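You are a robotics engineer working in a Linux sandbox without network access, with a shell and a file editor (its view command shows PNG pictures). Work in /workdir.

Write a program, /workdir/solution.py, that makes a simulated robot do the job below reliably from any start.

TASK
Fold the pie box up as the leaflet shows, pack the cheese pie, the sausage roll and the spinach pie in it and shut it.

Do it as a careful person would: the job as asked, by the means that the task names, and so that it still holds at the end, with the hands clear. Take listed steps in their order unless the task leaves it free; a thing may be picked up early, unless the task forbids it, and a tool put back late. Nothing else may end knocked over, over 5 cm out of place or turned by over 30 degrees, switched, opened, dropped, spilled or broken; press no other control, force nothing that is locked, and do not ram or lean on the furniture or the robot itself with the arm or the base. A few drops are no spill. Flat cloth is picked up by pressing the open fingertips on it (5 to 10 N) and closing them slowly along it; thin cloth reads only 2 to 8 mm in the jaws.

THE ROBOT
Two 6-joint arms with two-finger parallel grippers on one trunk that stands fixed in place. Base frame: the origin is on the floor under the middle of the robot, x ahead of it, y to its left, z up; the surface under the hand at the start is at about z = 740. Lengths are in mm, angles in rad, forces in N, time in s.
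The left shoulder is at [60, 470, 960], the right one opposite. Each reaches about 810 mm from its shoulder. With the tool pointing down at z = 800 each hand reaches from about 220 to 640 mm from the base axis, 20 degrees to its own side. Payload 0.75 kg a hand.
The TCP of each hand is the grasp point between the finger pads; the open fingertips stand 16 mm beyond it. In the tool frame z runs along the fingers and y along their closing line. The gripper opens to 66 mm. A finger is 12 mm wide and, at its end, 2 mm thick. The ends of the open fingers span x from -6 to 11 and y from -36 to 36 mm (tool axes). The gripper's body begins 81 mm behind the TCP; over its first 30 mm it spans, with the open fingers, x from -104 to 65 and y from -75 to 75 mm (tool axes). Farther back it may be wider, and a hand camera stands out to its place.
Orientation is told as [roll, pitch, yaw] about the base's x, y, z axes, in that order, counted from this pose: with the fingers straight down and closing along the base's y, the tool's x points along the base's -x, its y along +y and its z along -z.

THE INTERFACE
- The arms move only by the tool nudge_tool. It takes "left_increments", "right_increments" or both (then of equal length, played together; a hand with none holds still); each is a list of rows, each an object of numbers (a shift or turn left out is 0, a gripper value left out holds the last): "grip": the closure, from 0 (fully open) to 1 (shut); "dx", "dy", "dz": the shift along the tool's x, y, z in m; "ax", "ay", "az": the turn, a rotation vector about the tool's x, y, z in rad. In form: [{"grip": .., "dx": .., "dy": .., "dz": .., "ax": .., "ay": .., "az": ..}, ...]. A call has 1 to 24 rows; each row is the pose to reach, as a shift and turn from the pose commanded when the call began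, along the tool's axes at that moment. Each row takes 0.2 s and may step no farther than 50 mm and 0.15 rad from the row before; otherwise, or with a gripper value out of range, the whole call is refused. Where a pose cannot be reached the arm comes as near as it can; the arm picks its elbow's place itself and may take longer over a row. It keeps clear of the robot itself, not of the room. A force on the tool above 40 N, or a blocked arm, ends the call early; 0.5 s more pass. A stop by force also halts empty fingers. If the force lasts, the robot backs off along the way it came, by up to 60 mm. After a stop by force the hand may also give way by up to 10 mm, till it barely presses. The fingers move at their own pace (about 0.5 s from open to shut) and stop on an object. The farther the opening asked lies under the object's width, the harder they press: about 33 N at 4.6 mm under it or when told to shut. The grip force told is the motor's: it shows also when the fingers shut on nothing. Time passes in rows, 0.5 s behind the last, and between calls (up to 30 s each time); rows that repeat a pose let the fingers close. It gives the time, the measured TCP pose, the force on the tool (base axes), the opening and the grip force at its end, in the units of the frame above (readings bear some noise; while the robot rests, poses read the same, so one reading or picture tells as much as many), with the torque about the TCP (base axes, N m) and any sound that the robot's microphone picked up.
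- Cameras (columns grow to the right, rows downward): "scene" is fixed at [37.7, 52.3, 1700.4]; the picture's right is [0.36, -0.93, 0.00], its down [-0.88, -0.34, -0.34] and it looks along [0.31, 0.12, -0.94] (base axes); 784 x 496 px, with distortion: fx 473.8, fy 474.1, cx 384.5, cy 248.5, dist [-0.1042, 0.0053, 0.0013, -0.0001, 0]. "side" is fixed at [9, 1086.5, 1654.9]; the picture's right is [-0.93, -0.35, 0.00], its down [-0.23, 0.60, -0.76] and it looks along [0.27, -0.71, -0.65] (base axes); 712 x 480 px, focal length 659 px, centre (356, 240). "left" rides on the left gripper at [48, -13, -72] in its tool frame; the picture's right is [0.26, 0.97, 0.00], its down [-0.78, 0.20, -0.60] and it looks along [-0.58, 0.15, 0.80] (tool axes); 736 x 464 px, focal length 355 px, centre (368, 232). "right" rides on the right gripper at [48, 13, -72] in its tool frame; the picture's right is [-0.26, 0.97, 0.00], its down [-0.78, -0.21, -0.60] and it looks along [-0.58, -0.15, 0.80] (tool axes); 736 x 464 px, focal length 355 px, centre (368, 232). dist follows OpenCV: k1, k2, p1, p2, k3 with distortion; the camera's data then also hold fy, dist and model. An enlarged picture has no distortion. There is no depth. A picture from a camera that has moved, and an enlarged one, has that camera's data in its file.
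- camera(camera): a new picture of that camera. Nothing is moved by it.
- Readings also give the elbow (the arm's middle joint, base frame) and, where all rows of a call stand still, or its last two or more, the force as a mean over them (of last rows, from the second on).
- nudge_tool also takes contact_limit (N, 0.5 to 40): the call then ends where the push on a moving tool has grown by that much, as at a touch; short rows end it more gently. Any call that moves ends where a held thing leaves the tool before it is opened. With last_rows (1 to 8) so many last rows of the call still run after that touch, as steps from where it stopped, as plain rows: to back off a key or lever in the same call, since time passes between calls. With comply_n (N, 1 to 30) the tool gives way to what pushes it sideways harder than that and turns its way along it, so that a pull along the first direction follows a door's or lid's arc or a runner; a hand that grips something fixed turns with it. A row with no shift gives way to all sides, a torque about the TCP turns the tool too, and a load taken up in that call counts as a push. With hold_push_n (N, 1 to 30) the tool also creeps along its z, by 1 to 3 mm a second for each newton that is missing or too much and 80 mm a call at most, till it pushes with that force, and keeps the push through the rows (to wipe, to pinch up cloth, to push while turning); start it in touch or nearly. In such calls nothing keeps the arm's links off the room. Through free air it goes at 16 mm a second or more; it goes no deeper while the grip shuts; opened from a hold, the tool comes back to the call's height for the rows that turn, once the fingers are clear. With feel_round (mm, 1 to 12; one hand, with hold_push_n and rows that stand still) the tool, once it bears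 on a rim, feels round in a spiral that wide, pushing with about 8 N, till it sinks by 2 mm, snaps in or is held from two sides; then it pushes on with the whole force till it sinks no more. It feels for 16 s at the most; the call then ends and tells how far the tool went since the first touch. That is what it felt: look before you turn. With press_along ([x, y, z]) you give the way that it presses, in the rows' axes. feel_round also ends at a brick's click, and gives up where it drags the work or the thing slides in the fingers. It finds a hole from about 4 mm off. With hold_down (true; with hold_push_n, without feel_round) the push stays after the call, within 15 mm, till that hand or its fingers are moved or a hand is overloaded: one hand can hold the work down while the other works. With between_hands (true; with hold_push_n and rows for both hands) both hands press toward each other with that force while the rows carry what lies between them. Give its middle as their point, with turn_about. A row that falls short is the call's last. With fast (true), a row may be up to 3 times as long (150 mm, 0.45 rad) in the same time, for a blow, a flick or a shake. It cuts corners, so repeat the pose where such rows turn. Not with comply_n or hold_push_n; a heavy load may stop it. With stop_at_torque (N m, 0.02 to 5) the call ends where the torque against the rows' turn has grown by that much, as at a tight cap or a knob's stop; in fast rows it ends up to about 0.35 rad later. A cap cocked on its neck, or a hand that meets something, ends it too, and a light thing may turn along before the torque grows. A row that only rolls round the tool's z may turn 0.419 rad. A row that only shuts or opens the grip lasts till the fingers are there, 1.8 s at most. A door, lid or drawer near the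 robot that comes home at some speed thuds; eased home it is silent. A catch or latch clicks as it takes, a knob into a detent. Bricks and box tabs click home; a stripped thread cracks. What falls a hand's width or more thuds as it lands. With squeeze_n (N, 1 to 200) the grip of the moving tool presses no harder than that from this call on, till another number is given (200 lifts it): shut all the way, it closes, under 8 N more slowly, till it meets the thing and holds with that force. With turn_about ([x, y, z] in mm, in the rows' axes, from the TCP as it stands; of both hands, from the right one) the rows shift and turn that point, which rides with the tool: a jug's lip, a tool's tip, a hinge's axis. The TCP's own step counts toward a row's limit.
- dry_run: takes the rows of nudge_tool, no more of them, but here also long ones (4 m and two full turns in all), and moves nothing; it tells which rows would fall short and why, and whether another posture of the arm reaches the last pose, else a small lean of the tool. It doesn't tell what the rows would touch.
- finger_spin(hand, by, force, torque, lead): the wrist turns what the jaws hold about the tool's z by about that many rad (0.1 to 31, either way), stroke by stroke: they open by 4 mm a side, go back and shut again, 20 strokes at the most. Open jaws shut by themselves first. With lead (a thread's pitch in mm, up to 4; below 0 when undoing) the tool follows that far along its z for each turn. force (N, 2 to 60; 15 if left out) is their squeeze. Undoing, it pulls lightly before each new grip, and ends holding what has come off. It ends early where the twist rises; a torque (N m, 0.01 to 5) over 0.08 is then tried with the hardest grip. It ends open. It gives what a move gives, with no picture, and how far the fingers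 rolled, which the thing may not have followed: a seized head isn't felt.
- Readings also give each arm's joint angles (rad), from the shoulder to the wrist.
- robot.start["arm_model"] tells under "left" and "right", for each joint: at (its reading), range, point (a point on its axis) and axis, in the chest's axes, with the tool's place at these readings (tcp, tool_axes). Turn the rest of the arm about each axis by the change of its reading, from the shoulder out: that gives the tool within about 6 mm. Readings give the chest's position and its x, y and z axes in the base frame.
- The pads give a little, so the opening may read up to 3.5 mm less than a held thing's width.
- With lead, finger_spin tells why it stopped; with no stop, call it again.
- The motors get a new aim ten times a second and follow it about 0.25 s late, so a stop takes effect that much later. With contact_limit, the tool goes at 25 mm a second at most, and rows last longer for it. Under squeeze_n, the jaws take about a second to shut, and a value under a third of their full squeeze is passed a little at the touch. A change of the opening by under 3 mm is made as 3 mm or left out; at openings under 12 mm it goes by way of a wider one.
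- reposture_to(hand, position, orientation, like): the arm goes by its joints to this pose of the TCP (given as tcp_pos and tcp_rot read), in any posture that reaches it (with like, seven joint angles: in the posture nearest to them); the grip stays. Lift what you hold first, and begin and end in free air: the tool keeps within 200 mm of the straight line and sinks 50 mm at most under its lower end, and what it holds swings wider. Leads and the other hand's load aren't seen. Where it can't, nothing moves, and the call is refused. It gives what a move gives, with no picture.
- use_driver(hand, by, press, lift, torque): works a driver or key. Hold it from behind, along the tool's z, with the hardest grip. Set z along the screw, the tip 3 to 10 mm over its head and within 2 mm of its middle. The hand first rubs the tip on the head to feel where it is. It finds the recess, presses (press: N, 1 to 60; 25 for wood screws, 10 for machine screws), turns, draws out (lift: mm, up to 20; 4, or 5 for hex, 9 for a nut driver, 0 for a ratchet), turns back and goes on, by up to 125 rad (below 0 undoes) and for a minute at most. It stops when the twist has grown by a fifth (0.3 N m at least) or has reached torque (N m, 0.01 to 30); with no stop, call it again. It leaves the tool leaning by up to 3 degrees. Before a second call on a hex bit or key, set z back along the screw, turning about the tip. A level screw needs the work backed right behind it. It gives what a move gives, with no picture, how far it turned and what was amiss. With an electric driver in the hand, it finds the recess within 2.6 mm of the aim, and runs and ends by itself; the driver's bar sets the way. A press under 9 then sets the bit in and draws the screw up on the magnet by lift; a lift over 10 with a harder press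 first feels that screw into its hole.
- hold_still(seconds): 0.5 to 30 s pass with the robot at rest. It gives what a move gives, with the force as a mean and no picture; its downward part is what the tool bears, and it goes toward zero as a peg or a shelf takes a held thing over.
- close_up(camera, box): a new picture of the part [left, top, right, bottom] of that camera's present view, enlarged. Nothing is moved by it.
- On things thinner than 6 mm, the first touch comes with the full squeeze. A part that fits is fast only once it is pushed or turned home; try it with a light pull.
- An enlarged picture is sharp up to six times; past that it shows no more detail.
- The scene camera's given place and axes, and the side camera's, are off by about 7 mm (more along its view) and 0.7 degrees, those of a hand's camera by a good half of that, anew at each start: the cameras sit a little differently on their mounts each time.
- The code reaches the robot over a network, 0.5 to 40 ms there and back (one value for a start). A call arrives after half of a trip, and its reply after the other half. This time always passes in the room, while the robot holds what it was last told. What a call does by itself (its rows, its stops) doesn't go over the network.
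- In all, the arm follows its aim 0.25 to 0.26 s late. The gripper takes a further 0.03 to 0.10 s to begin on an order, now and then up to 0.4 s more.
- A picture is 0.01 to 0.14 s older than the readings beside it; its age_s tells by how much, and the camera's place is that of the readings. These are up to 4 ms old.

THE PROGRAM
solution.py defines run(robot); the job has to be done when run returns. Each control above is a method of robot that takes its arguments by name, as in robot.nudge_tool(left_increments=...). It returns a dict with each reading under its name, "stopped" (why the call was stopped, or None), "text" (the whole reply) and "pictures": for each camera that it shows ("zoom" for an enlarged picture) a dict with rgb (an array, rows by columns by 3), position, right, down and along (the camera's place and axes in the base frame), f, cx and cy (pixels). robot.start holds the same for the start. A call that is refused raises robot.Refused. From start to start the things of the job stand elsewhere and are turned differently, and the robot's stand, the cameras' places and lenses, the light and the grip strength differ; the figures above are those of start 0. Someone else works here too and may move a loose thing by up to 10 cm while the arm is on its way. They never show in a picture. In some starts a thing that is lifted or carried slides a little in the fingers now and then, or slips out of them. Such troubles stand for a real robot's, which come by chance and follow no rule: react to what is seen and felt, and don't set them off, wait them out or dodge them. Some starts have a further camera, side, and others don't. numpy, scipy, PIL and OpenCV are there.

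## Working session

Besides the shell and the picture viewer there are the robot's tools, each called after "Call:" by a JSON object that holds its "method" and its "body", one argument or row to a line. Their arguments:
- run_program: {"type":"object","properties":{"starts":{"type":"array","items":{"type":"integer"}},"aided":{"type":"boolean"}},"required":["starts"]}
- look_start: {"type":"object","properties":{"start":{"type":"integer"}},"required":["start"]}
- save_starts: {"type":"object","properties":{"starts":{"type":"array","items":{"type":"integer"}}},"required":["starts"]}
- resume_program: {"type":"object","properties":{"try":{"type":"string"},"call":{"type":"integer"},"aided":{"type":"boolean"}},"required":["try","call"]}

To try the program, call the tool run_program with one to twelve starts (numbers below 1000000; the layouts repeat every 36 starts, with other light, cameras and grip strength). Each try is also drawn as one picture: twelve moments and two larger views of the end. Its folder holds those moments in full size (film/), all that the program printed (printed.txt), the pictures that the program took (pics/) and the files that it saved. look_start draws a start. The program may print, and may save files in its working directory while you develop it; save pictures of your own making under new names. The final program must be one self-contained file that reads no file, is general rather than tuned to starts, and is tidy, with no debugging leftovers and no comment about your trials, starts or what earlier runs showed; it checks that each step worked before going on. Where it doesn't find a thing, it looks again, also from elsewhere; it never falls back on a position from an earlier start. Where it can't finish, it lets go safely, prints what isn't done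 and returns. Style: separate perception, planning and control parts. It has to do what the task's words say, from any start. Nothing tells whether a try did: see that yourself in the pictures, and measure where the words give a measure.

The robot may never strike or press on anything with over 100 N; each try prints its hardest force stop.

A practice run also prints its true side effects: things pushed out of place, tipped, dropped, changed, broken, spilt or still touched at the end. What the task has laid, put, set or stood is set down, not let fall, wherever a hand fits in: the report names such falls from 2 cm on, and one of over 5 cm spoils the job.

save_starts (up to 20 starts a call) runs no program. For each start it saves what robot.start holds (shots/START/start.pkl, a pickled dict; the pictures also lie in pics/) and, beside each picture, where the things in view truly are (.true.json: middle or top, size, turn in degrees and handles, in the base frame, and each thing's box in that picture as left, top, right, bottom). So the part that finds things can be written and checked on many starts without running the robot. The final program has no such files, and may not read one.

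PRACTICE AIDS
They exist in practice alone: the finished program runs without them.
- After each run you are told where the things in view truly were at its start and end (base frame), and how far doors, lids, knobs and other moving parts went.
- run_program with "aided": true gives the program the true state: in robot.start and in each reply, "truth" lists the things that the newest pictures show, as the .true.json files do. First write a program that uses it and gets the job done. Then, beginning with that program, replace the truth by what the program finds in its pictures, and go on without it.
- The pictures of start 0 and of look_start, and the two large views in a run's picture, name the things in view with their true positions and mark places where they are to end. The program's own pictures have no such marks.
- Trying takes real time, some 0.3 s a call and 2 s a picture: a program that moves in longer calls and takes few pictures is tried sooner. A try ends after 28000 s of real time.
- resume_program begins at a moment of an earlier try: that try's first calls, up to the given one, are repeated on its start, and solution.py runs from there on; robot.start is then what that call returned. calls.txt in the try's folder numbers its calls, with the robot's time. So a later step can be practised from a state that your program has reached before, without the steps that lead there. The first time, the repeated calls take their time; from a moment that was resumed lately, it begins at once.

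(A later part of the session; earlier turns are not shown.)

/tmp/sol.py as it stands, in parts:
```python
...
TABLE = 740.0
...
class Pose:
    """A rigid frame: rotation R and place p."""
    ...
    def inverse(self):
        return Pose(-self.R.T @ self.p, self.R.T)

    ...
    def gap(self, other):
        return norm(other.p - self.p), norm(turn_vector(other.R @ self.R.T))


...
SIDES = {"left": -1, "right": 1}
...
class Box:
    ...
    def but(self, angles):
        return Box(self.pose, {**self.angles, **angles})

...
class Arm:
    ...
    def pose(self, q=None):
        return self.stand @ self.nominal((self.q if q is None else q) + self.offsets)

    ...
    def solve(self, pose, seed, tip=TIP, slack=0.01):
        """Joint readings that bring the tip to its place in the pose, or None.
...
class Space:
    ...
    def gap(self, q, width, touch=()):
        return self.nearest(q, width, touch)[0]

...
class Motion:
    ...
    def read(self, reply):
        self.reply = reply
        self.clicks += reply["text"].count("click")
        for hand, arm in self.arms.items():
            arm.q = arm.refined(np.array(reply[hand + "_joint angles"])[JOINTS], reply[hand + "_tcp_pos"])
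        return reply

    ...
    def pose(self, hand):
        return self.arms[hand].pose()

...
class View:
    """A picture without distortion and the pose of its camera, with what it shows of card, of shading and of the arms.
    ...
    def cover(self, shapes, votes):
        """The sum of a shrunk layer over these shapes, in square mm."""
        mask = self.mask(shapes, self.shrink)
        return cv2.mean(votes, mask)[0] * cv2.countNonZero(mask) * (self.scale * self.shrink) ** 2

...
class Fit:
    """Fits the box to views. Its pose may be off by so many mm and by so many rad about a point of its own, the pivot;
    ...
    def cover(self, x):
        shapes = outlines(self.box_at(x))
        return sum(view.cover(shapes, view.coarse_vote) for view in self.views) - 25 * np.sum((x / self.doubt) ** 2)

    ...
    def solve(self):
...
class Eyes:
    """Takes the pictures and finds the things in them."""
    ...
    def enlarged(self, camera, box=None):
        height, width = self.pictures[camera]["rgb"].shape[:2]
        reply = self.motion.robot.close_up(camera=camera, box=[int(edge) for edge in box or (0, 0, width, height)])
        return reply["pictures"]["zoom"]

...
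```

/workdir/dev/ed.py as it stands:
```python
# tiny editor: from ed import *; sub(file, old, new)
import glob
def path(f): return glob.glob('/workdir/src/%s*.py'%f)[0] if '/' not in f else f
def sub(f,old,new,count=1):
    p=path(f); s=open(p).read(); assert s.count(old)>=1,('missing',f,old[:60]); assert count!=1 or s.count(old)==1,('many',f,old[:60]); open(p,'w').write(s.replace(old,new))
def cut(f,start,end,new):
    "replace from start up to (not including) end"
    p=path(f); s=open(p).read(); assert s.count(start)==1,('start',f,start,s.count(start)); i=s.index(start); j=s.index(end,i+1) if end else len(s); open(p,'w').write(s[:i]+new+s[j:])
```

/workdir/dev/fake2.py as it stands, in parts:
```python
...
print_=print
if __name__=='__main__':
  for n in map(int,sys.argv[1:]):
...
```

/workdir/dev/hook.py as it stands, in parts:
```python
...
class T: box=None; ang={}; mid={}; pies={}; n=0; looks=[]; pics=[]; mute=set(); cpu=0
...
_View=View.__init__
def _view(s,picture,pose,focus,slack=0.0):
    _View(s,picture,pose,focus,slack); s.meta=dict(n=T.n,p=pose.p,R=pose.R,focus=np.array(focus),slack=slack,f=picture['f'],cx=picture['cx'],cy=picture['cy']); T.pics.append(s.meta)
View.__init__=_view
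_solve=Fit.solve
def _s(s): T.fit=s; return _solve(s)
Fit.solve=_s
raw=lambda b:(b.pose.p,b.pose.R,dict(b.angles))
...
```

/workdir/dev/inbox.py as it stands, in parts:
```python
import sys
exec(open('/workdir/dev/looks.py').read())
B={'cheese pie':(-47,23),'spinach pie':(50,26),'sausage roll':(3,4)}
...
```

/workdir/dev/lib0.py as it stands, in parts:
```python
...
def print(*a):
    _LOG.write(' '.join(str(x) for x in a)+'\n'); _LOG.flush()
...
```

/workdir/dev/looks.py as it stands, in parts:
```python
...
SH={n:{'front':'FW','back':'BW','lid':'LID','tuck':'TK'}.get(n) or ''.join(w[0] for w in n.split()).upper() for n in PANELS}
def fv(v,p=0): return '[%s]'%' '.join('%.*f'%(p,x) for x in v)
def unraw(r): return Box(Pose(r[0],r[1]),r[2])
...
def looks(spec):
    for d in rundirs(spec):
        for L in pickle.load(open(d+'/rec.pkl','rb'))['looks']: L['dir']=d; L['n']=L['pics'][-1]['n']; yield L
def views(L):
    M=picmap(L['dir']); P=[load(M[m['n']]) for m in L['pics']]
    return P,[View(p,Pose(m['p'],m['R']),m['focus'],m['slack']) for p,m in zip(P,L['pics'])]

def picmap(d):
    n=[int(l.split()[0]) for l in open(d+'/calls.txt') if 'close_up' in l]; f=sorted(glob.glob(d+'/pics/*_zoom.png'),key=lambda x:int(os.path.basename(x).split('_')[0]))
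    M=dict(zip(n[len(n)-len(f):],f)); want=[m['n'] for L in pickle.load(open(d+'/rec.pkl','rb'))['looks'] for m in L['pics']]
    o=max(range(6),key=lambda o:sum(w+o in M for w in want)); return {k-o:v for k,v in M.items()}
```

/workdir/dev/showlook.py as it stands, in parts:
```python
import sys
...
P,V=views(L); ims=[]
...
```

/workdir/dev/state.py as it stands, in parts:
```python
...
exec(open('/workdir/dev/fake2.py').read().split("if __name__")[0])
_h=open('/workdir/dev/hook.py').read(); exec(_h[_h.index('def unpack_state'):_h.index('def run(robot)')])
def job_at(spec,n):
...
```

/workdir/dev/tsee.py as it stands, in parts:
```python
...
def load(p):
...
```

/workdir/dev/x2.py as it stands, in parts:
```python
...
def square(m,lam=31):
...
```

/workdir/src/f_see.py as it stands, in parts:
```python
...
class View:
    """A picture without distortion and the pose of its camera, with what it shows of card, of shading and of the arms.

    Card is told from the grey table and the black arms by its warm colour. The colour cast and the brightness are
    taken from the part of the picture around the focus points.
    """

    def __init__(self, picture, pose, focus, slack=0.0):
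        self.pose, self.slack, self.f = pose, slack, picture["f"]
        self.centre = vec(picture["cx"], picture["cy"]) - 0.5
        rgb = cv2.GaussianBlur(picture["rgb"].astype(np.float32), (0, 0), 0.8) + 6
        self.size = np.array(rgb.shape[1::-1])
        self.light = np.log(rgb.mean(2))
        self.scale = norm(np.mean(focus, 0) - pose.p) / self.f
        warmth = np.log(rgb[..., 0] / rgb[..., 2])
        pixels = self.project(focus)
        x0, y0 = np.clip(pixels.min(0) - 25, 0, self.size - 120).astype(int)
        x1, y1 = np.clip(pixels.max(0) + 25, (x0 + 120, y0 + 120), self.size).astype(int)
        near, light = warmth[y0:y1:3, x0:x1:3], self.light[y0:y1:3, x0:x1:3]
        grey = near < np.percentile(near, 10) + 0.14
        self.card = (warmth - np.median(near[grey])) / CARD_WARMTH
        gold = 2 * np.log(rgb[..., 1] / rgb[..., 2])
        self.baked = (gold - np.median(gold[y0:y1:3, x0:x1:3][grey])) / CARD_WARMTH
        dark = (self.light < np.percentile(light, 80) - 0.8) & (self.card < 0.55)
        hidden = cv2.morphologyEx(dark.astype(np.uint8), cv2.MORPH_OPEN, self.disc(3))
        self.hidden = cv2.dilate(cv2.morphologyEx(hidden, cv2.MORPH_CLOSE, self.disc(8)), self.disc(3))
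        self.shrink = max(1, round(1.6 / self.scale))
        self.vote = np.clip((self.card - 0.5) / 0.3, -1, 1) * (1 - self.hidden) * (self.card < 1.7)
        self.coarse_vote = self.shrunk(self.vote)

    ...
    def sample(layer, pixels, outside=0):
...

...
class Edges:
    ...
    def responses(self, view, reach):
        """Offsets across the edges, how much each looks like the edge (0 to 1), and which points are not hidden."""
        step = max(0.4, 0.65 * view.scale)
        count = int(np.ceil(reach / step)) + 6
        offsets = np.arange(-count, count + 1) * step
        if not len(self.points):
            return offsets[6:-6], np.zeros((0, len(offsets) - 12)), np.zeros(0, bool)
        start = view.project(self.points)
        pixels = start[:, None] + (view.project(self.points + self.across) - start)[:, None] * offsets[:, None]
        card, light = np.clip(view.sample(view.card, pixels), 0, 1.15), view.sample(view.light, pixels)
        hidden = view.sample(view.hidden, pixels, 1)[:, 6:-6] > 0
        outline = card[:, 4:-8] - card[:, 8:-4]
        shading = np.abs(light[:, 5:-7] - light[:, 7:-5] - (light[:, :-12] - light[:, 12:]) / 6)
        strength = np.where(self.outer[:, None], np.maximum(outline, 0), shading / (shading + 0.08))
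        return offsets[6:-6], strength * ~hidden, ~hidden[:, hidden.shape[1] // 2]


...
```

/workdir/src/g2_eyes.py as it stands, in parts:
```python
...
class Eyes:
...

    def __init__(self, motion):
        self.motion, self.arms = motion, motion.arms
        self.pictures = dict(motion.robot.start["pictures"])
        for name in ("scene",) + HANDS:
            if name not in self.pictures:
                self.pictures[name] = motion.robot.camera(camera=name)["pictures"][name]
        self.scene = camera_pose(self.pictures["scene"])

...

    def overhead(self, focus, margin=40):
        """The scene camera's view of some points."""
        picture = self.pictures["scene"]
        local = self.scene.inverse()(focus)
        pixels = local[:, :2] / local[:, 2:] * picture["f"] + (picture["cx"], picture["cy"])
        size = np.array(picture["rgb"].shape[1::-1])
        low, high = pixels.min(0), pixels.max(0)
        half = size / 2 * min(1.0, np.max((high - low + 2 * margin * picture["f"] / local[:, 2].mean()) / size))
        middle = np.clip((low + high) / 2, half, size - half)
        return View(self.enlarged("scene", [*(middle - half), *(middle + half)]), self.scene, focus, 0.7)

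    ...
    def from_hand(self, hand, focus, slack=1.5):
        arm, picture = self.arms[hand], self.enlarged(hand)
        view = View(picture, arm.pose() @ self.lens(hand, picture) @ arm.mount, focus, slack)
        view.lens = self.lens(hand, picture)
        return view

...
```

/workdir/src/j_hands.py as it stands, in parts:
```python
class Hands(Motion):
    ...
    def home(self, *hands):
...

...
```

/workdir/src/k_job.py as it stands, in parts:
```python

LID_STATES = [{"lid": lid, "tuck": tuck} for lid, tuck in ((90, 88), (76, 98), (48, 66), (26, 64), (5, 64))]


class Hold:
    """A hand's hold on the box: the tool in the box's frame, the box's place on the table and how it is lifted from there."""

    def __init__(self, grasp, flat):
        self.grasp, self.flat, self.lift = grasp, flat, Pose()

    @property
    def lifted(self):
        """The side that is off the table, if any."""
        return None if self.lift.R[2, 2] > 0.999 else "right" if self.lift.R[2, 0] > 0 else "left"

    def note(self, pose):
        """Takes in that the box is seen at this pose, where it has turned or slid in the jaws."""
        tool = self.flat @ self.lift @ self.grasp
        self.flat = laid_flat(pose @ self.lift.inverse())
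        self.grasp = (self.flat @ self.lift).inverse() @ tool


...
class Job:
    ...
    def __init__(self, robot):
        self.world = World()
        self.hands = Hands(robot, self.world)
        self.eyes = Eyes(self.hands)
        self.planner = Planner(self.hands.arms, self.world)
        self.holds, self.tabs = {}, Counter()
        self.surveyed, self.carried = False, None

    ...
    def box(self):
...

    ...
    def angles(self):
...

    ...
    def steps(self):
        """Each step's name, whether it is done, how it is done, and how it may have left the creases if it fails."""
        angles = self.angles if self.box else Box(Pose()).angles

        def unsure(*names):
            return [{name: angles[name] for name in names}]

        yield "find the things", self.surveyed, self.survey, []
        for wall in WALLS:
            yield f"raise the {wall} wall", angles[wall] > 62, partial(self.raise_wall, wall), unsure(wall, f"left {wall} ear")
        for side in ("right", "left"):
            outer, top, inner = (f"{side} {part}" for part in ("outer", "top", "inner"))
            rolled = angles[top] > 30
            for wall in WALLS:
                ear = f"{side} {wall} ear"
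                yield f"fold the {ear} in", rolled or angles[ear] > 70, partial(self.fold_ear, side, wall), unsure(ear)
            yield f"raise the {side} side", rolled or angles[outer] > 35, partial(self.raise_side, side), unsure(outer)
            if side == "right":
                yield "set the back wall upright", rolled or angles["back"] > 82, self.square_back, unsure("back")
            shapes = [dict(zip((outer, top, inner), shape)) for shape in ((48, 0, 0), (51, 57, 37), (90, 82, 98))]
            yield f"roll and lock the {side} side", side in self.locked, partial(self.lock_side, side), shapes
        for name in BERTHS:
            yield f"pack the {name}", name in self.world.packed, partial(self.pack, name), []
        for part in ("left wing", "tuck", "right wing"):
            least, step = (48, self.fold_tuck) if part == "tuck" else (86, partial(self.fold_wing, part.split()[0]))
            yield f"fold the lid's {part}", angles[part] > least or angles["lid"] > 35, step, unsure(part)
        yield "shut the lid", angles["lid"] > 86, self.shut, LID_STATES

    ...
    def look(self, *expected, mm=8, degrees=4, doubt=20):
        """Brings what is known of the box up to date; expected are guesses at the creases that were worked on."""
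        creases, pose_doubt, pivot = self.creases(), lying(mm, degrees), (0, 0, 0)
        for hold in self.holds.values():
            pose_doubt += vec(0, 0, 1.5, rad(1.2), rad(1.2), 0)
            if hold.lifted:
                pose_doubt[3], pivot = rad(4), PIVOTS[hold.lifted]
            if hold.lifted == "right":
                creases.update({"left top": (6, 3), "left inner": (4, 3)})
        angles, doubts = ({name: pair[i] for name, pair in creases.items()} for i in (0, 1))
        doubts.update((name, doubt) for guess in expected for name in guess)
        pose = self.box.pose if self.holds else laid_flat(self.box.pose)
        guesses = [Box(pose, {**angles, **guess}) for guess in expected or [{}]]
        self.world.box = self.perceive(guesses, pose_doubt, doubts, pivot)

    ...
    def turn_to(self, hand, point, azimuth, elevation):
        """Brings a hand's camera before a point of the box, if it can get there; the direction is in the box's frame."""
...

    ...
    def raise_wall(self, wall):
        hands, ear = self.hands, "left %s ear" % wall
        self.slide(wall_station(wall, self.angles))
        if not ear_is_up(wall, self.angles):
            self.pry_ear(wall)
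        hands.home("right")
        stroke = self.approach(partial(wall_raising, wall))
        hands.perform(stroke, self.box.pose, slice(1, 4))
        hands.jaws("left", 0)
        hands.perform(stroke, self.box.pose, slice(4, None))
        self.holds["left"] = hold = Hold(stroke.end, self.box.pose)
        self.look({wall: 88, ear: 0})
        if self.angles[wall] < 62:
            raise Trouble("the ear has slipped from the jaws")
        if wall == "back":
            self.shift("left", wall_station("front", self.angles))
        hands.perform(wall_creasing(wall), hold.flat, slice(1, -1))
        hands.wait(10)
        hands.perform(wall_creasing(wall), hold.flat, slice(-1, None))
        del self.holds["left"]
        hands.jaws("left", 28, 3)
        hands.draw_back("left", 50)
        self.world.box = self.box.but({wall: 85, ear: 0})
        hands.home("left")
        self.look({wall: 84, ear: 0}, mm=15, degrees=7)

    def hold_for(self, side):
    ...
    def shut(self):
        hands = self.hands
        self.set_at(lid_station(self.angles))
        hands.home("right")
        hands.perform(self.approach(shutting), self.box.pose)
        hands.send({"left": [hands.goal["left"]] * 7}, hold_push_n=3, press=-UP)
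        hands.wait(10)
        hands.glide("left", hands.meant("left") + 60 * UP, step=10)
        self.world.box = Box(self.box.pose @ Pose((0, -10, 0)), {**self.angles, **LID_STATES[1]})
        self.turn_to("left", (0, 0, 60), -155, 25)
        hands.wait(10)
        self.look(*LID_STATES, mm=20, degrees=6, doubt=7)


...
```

View /tmp/look.png

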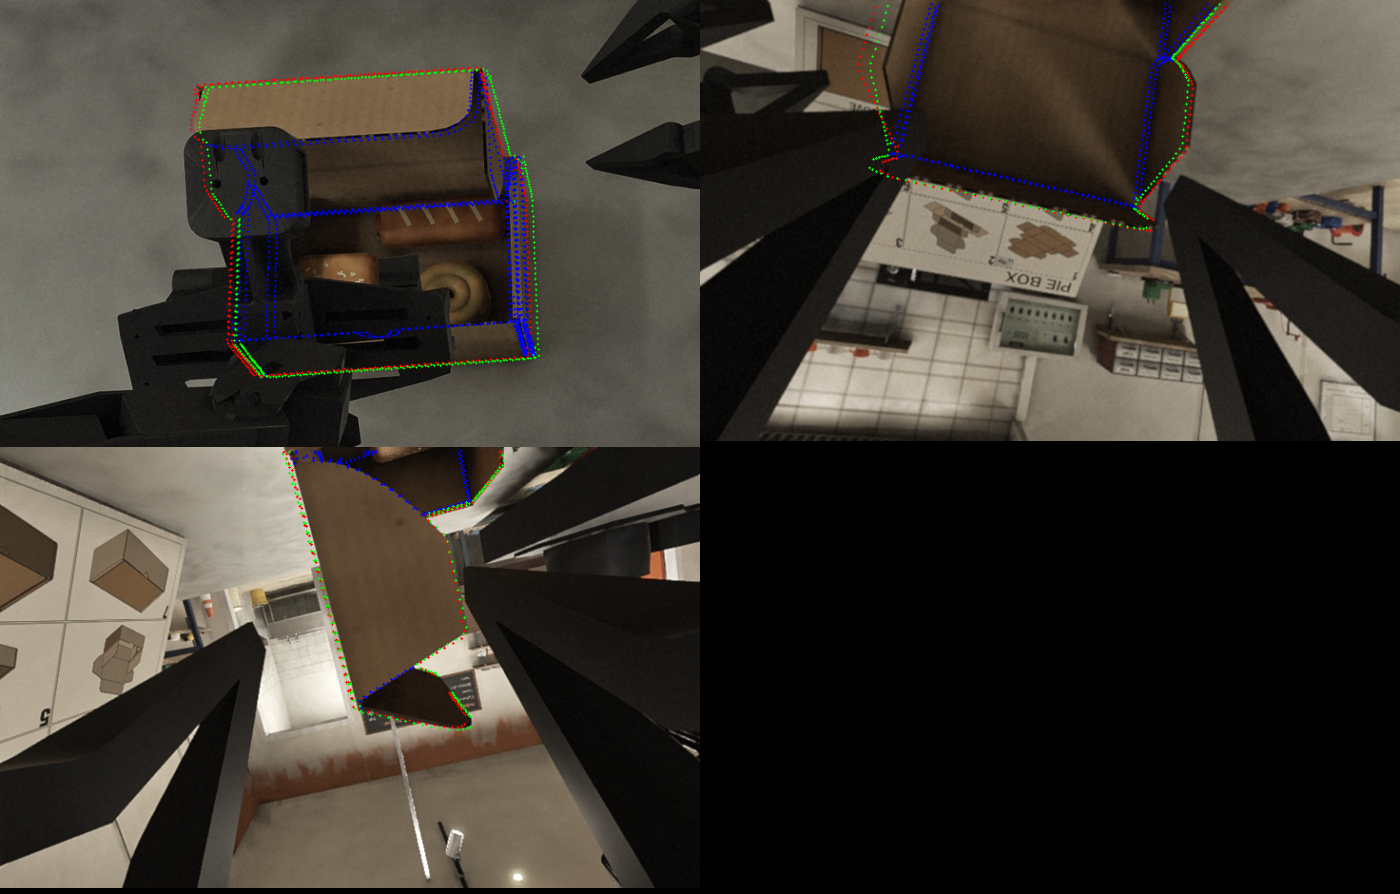

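```bash
cd /workdir; cat dev/tsee.py; cat > dev/lidfit.py <<'E'
# offline refit of wing / shut looks:  python3 dev/lidfit.py wing|shut RUNS...
import sys,time
exec(open('/workdir/dev/looks.py').read())
_k=open('/workdir/src/k_job.py').read(); exec(_k[_k.index('LID_STATES'):_k.index('class Hold')])
def leaf(d):
    S=pickle.load(open(d+'/rec.pkl','rb'))['states']; w=pickle.loads(S[max(S)])[0]['leaflet']; return Pose(w['p'],w['R'])
def cases(kind,specs):
    for sp in specs:
        for L in looks(sp):
            if not L['truth']: continue
            if kind=='wing' and 'wing' in L['step'] and max(L['doubts'].get(s+' wing',0) for s in SIDES)>8 and L['truth'][2]['lid']<20: yield L
            if kind=='shut' and L['step'].startswith('shut') and L['doubts'].get('lid')==7: yield L
def refit(L,kind):
    P=[load(picmap(L['dir'])[m['n']]) for m in L['pics']]
    V=[View(p,Pose(m['p'],m['R']),m['focus'],m['slack'],*([leaf(L['dir']).p[0]] if View.__init__.__code__.co_argcount>5 else [])) for p,m in zip(P,L['pics'])]
    V=V[-len({round(m['p'][0]) for m in L['pics']}):]
    b=unraw(L['prior']); G=[b.but(g) for g in LID_STATES] if kind=='shut' else [b]
    fits=[Fit(V,g,L['pose_doubt'],L['doubts'],L['pivot']).solve() for g in G]
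    return max(fits,key=lambda f:f.cover(f.x)),P,V
if __name__=='__main__':
    kind=sys.argv[1]
    for L in cases(kind,sys.argv[2:]):
        f,P,V=refit(L,kind); t=unraw(L['truth']); d=t.pose.inverse()@f.box.pose
        N=['left wing','right wing'] if kind=='wing' else ['back','lid','tuck']
        print(L['dir'][-11:].strip('/s'),L['n'],'v%d ag%.2f/%d'%(len(V),f.agreement,f.matched),fv(d.p),' '.join('%s %.0f%+.0f'%(SH[n],t.angles[n],f.box.angles[n]-t.angles[n]) for n in N if t.angles[n]>10),flush=True)
E
export OMP_NUM_THREADS=1; python3 dev/lidfit.py wing 70 72 73 > /tmp/w0.txt & python3 dev/lidfit.py shut 70 72 73 > /tmp/s0.txt; wait; cat /tmp/w0.txt /tmp/s0.txt
```

```text
import pickle,sys,time,json,glob
exec(''.join(open('/workdir/src/'+f).read() for f in('a_geo.py','b_box.py','c_arm.py','d_space.py','f_see.py','g_find.py')))
from PIL import Image
np.set_printoptions(precision=1,suppress=True,linewidth=200)
def load(p):
    d=json.load(open(p.replace('.png','.json'))); d['rgb']=np.array(Image.open(p).convert('RGB')); return d
def flat(d):
    if 'dist' not in d: return d
    K=np.array([[d['f'],0,d['cx']-.5],[0,d['fy'],d['cy']-.5],[0,0,1]]); K2=K.copy(); K2[1,1]=d['f']; return {**d,'rgb':cv2.undistort(d['rgb'],K,np.array(d['dist'],float),None,K2)}
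def campose(d): return Pose(d['position'],nearest_rotation(np.array([d['right'],d['down'],d['along']]).T))
def draw(d,view,box,z=1):
    im=cv2.resize(d['rgb'],None,fx=z,fy=z,interpolation=cv2.INTER_CUBIC); im=(255*(im/255.)**0.7).astype(np.uint8); h=cv2.resize(view.hidden,im.shape[1::-1])>0; im[h]=im[h]*0.7+np.array([0,0,50])
    e=Edges(box,view)
    for p,o in zip((view.project(e.points)+.5)*z-.5,e.outer): cv2.circle(im,(int(p[0]*16),int(p[1]*16)),18,(0,255,0) if o else (0,255,255),-1,cv2.LINE_AA,4)
    return im
def sheet(T,cols,w,out='/workdir/pics/m.png'):
    h=int(w*0.64); W=np.zeros((h*((len(T)+cols-1)//cols),w*cols,3),np.uint8)
    for i,a in enumerate(T):
        s=min(w/a.shape[1],h/a.shape[0]); a=cv2.resize(a,(int(a.shape[1]*s),int(a.shape[0]*s)),interpolation=cv2.INTER_AREA); y,x=i//cols*h,i%cols*w; W[y:y+a.shape[0],x:x+a.shape[1]]=a
    Image.fromarray(W).save(out)
070_start11 448 v3 ag0.92/437 [-4 -5 1] LW 91+1
070_start11 489 v3 ag0.94/498 [-4 -5 1] LW 90+1 RW 92+1
070_start12 457 v3 ag0.88/392 [3 5 0] LW 89+1
070_start12 498 v3 ag0.94/493 [3 5 2] LW 89+1 RW 90+1
070_start13 472 v3 ag0.92/532 [-1 -2 1] LW 92+0
070_start13 513 v3 ag0.94/535 [-1 -2 1] LW 92+0 RW 91+0
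070_start14 447 v3 ag0.97/459 [-8 -4 1] LW 90+0
070_start14 488 v3 ag0.99/550 [-8 -5 2] LW 90+0 RW 91+2
070_start15 437 v3 ag0.88/382 [-1 1 0] LW 92+1
070_start15 478 v3 ag0.97/487 [-2 0 0] LW 92+0 RW 91+1
070_start16 438 v3 ag0.96/454 [0 -3 2] LW 93+1
070_start16 479 v3 ag0.96/530 [-0 -3 3] LW 93+1 RW 90+2
072_start16 441 v3 ag0.96/450 [-0 -2 2] LW 93+1
072_start16 482 v3 ag0.97/531 [-1 -2 3] LW 93+1 RW 90+2
073_start1 424 v3 ag0.80/363 [-2 5 1] LW 92+1
073_start1 465 v3 ag0.92/477 [-2 5 0] LW 92+1 RW 91+1
073_start17 460 v3 ag0.83/390 [-4 0 -0] LW 91+1
073_start17 501 v3 ag0.91/455 [-5 1 -0] LW 91+1 RW 91-11
073_start17 526 v3 ag0.90/453 [-4 1 -0] LW 91+1 RW 94-14
073_start19 453 v3 ag0.93/442 [8 8 2] LW 91+0
073_start19 494 v3 ag0.97/523 [8 9 0] LW 91+0 RW 89+1
073_start4 433 v3 ag0.86/451 [1 -1 1] LW 92+1
073_start4 474 v3 ag0.97/473 [1 0 0] LW 92+0 RW 91+1
073_start5 434 v3 ag0.90/502 [-0 -5 2] LW 94+1
073_start5 475 v3 ag0.97/521 [-1 -5 0] LW 94+1 RW 91+1
073_start6 455 v3 ag0.84/421 [-1 4 2] LW 90+0
073_start6 496 v3 ag0.97/515 [-1 5 0] LW 90+0 RW 89+2
073_start9 499 v3 ag0.96/388 [-4 -4 -1] LW 91+1
073_start9 540 v3 ag0.97/476 [-3 -2 -0] LW 90+1 RW 92+0
070_start11 512 v2 ag0.99/481 [-4 -4 1] BW 91+1 LID 91-5 TK 88+1
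070_start12 521 v2 ag0.96/503 [3 5 2] BW 91+0 LID 90+2 TK 89-4
070_start13 536 v2 ag0.88/532 [-1 -2 1] BW 91+0 LID 91-4 TK 89-2
070_start14 511 v2 ag0.99/597 [-7 -5 2] BW 91+1 LID 90-4 TK 89-1
070_start15 501 v2 ag0.98/453 [-1 1 0] BW 91+1 LID 90-0 TK 89-3
070_start16 502 v2 ag0.95/423 [-1 -3 3] BW 90+0 LID 79-0 TK 98-0
070_start16 513 v2 ag0.96/439 [0 -3 3] BW 89+0 LID 81-0 TK 96+0
072_start16 505 v2 ag0.96/455 [-0 -3 3] BW 91+1 LID 88+2 TK 92-5
073_start1 490 v2 ag0.90/431 [-3 6 0] BW 91+1 LID 91-5 TK 89+1
073_start1 503 v2 ag0.89/447 [-2 6 0] BW 91+1 LID 91-5 TK 88+1
073_start19 519 v2 ag0.99/497 [9 8 0] BW 91+0 LID 91-6 TK 88+10
073_start19 532 v2 ag0.99/512 [9 8 0] BW 91+0 LID 92-6 TK 88+10
073_start4 499 v2 ag0.98/438 [1 2 0] BW 91+1 LID 90-4 TK 90-0
073_start4 512 v2 ag0.99/448 [1 1 0] BW 91+1 LID 90+1 TK 90-5
073_start5 500 v2 ag0.99/507 [-1 -5 0] BW 91-2 LID 92-3 TK 88-3
073_start6 521 v2 ag0.99/500 [-0 5 0] BW 91+1 LID 92-5 TK 88+9
073_start9 565 v2 ag0.98/487 [-4 -3 0] BW 91+0 LID 91-0 TK 88-3
```

```bash
cd /workdir; python3 dev/showlook.py 73:1 490; cp /tmp/look.png /tmp/l1.png; python3 dev/showlook.py 70:16 502; python3 - <<'E'
import cv2,numpy as np
a,b=cv2.imread('/tmp/l1.png'),cv2.imread('/tmp/look.png'); cv2.imwrite('/tmp/look.png',np.vstack([a,b]))
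E
```

```text
(no output)
```

View /tmp/look.png

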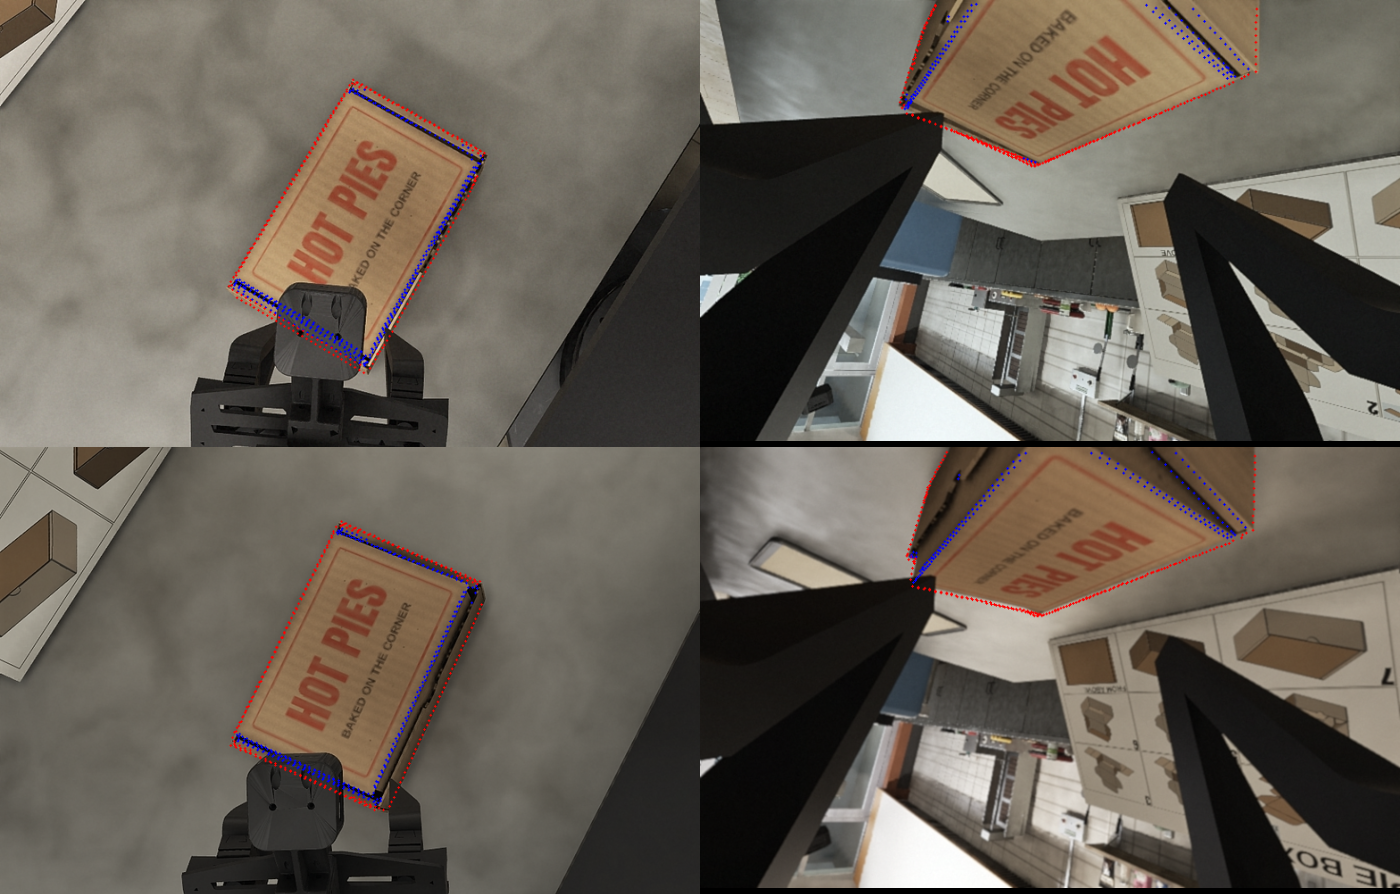

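```bash
cd /workdir; cp src/f_see.py /tmp/f_see.bak; python3 - <<'E'
import sys; sys.path.insert(0,'dev')
from ed import *
sub('f_','''    taken from the part of the picture around the focus points.
    """

    def __init__(self, picture, pose, focus, slack=0.0):''','''    taken from the part of the picture around the focus points. Beyond the bare table, which ends at x = far, other
    things may have that colour too.
    """

    def __init__(self, picture, pose, focus, slack=0.0, far=2000):''')
sub('f_','''        self.vote = np.clip((self.card - 0.5) / 0.3, -1, 1) * (1 - self.hidden) * (self.card < 1.7)
''','''        columns, rows = np.meshgrid(*map(np.arange, self.size))
        rays = np.dstack([columns - self.centre[0], rows - self.centre[1], np.full(rows.shape, self.f)]) @ pose.R.T
        self.cluttered = np.uint8(rays @ (pose.p[2] - TABLE, 0, far - pose.p[0]) > 0)
        self.vote = np.clip((self.card - 0.5) / 0.3, -1, 1 - 0.8 * self.cluttered) * (1 - self.hidden) * (self.card < 1.7)
''')
sub('f_','''        strength = np.where(self.outer[:, None], np.maximum(outline, 0), shading / (shading + 0.08))
''','''        shading /= shading + 0.08
        cluttered = view.sample(view.cluttered, start[:, None])
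        strength = np.where(self.outer[:, None], np.maximum(outline, 0.8 * shading * cluttered), shading)
''')
E
export OMP_NUM_THREADS=1; python3 dev/lidfit.py wing 70 72 > /tmp/w1.txt & python3 dev/lidfit.py wing 73 > /tmp/w2.txt; wait; cat /tmp/w1.txt /tmp/w2.txt
```

```text
070_start11 448 v3 ag0.93/442 [-4 -5 1] LW 91+1
070_start11 489 v3 ag0.95/503 [-4 -5 1] LW 90+1 RW 92+1
070_start12 457 v3 ag0.90/402 [3 5 1] LW 89+1
070_start12 498 v3 ag0.96/499 [3 5 2] LW 89+1 RW 90+1
070_start13 472 v3 ag0.93/539 [-1 -2 1] LW 92+0
070_start13 513 v3 ag0.95/537 [-1 -2 1] LW 92+0 RW 91+0
070_start14 447 v3 ag0.98/468 [-8 -4 1] LW 90+0
070_start14 488 v3 ag0.99/552 [-8 -5 2] LW 90+0 RW 91+2
070_start15 437 v3 ag0.89/389 [-1 1 0] LW 92+1
070_start15 478 v3 ag0.99/496 [-2 0 0] LW 92+0 RW 91+1
070_start16 438 v3 ag0.97/457 [0 -3 2] LW 93+1
070_start16 479 v3 ag0.98/543 [-0 -3 3] LW 93+1 RW 90+2
072_start16 441 v3 ag0.97/455 [-0 -2 2] LW 93+1
072_start16 482 v3 ag0.99/539 [-1 -2 3] LW 93+1 RW 90+2
073_start1 424 v3 ag0.88/368 [-2 5 1] LW 92+1
073_start1 465 v3 ag0.93/483 [-2 5 0] LW 92+1 RW 91+1
073_start17 460 v3 ag0.87/411 [-4 0 0] LW 91+1
073_start17 501 v3 ag0.93/464 [-5 1 -0] LW 91+1 RW 91-1
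073_start17 526 v3 ag0.94/464 [-4 1 -0] LW 91+1 RW 94-1
073_start19 453 v3 ag0.96/455 [8 8 2] LW 91+1
073_start19 494 v3 ag0.99/535 [8 9 0] LW 91+1 RW 89+1
073_start4 433 v3 ag0.96/463 [1 -1 1] LW 92+1
073_start4 474 v3 ag0.98/481 [1 0 0] LW 92+0 RW 91+1
073_start5 434 v3 ag0.93/512 [-0 -5 2] LW 94+1
073_start5 475 v3 ag0.99/536 [-1 -5 0] LW 94+1 RW 91+1
073_start6 455 v3 ag0.88/441 [-1 4 2] LW 90+0
073_start6 496 v3 ag0.98/524 [-1 5 0] LW 90+0 RW 89+2
073_start9 499 v3 ag0.98/397 [-4 -4 -1] LW 91+1
073_start9 540 v3 ag0.99/485 [-3 -2 -0] LW 90+1 RW 92+0
```

```bash
cd /workdir; python3 - <<'E'
import sys; sys.path.insert(0,'dev')
from ed import *
sub('g2_','''    def __init__(self, motion):
        self.motion, self.arms = motion, motion.arms
''','''    def __init__(self, motion, world):
        self.motion, self.arms, self.world = motion, motion.arms, world
''')
sub('g2_','''    def overhead(self, focus''','''    def view(self, picture, pose, focus, slack):
        return View(picture, pose, focus, slack, self.world.leaflet.p[0] + 15 if self.world.leaflet else np.inf)

    def overhead(self, focus''')
sub('g2_','return View(self.enlarged("scene"','return self.view(self.enlarged("scene"')
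sub('g2_','view = View(picture, arm.pose()','view = self.view(picture, arm.pose()')
sub('g2_','else np.inf)','else 2000)')
sub('f_','slack=0.0, far=2000):','slack, far):')
sub('k_','Eyes(self.hands)','Eyes(self.hands, self.world)')
sub('k_','''        self.turn_to("left", (0, 0, 60), -155, 25)
''','''        hands.home("left")
        self.turn_to("right", (0, 0, 50), -10, 15)
''')
sub('/workdir/dev/hook.py','def _view(s,picture,pose,focus,slack=0.0):\n    _View(s,picture,pose,focus,slack); s.meta=dict(','def _view(s,picture,pose,focus,slack,far):\n    _View(s,picture,pose,focus,slack,far); s.meta=dict(far=far,')
sub('/workdir/dev/hook.py','''_solve=Fit.solve
def _s(s): T.fit=s; return _solve(s)
Fit.solve=_s''','''_eb=Eyes.box
def _s(s,*a): T.fit=_eb(s,*a); return T.fit
Eyes.box=_s''')
sub('/workdir/dev/looks.py',"m['focus'],m['slack'])","m['focus'],m['slack'],m.get('far',2000))")
E
cat > dev/regress.py <<'E'
# refit all looks with and without the clutter mask
exec(open('/workdir/dev/lidfit.py').read().split("if __name__")[0])
for sp in sys.argv[1:]:
    E=[]
    for L in looks(sp):
        if not L['truth'] or L['step'].startswith('shut'): continue
        M=picmap(L['dir']); t=unraw(L['truth']); out=[]
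        for far in (2000,leaf(L['dir']).p[0]+15):
            V=[View(load(M[m['n']]),Pose(m['p'],m['R']),m['focus'],m['slack'],far) for m in L['pics']]
            f=Fit(V,unraw(L['prior']),L['pose_doubt'],L['doubts'],L['pivot']).solve()
            out.append((f,{n:f.box.angles[n]-a for n,a in t.angles.items()}))
        (f0,e0),(f1,e1)=out; E.append([np.sqrt(np.mean(np.square(list(e.values())))) for e in (e0,e1)])
        ch=['%s %+.0f>%+.0f'%(SH[n],e0[n],e1[n]) for n in e0 if abs(e0[n]-e1[n])>2]
        if ch or f0.box.pose.gap(f1.box.pose)[0]>1: print(sp,L['n'],L['step'],'%.2f>%.2f'%(f0.agreement,f1.agreement),'%.1fmm'%f0.box.pose.gap(f1.box.pose)[0],*ch,flush=True)
    print(sp,len(E),np.round(np.mean(E,0),2).tolist())
E
export OMP_NUM_THREADS=1; python3 dev/regress.py 73:1 73:19 > /tmp/w1.txt & python3 dev/regress.py 73:17 70:14 > /tmp/w2.txt; wait; cat /tmp/w1.txt /tmp/w2.txt; V=1 ./fk 0 1 9 13
```

```text
73:1 442 fold the lid's right wing 0.76>0.76 1.0mm TK +0>+5
73:1 48 [0.76, 0.77]
73:19 52 [0.87, 0.87]
73:17 501 fold the lid's right wing 0.91>0.93 0.0mm RW -11>-1
73:17 526 fold the lid's right wing 0.91>0.94 0.0mm RW -14>-1
73:17 56 [1.01, 0.93]
70:14 52 [0.86, 0.86]
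0 y276 ty41 views right 4 ft(322,276,-76) rbw(427,267,-104) frbei(385,150,-102) rrs(370,140,-92) sbwu(368,155,-83) flbei(392,148,-85) rls(392,148,-85) ralls(405,150,-72) pcp(335,95,-3) fllw(385,150,-86) sl(375,149,-86) t735 cpu19
9 y315 ty97 views right 4 ft(384,315,-69) rbw(403,231,-108) frbei(385,150,-102) rrs(370,140,-92) sbwu(356,155,-83) [25s] flbei(368,160,-93) rls(368,160,-93) ralls(369,174,-72) [7s] pcp(335,95,-3) [7s] fllw(373,174,-90) sl(363,174,-90) t740 cpu53
1 y172 ty-116 ft(371,172,-96) rbw(427,195,-104) frbei(385,150,-102) rrs(370,140,-92) sbwu(368,155,-83) flbei(392,148,-85) rls(392,148,-85) ralls(405,150,-72) pcp(347,71,-3) fllw(385,150,-86) sl(375,149,-86) t701 cpu17
13 y277 ty0 views right 4 ft(361,277,-72) rbw(427,231,-104) frbei(385,150,-102) rrs(370,140,-92) sbwu(368,155,-83) flbei(392,148,-85) rls(392,148,-85) ralls(405,150,-72) pcp(359,71,-11) fllw(385,150,-86) sl(375,149,-86) t726 cpu18
```

```bash
cd /workdir
./mk
```

```text
(no output)
```

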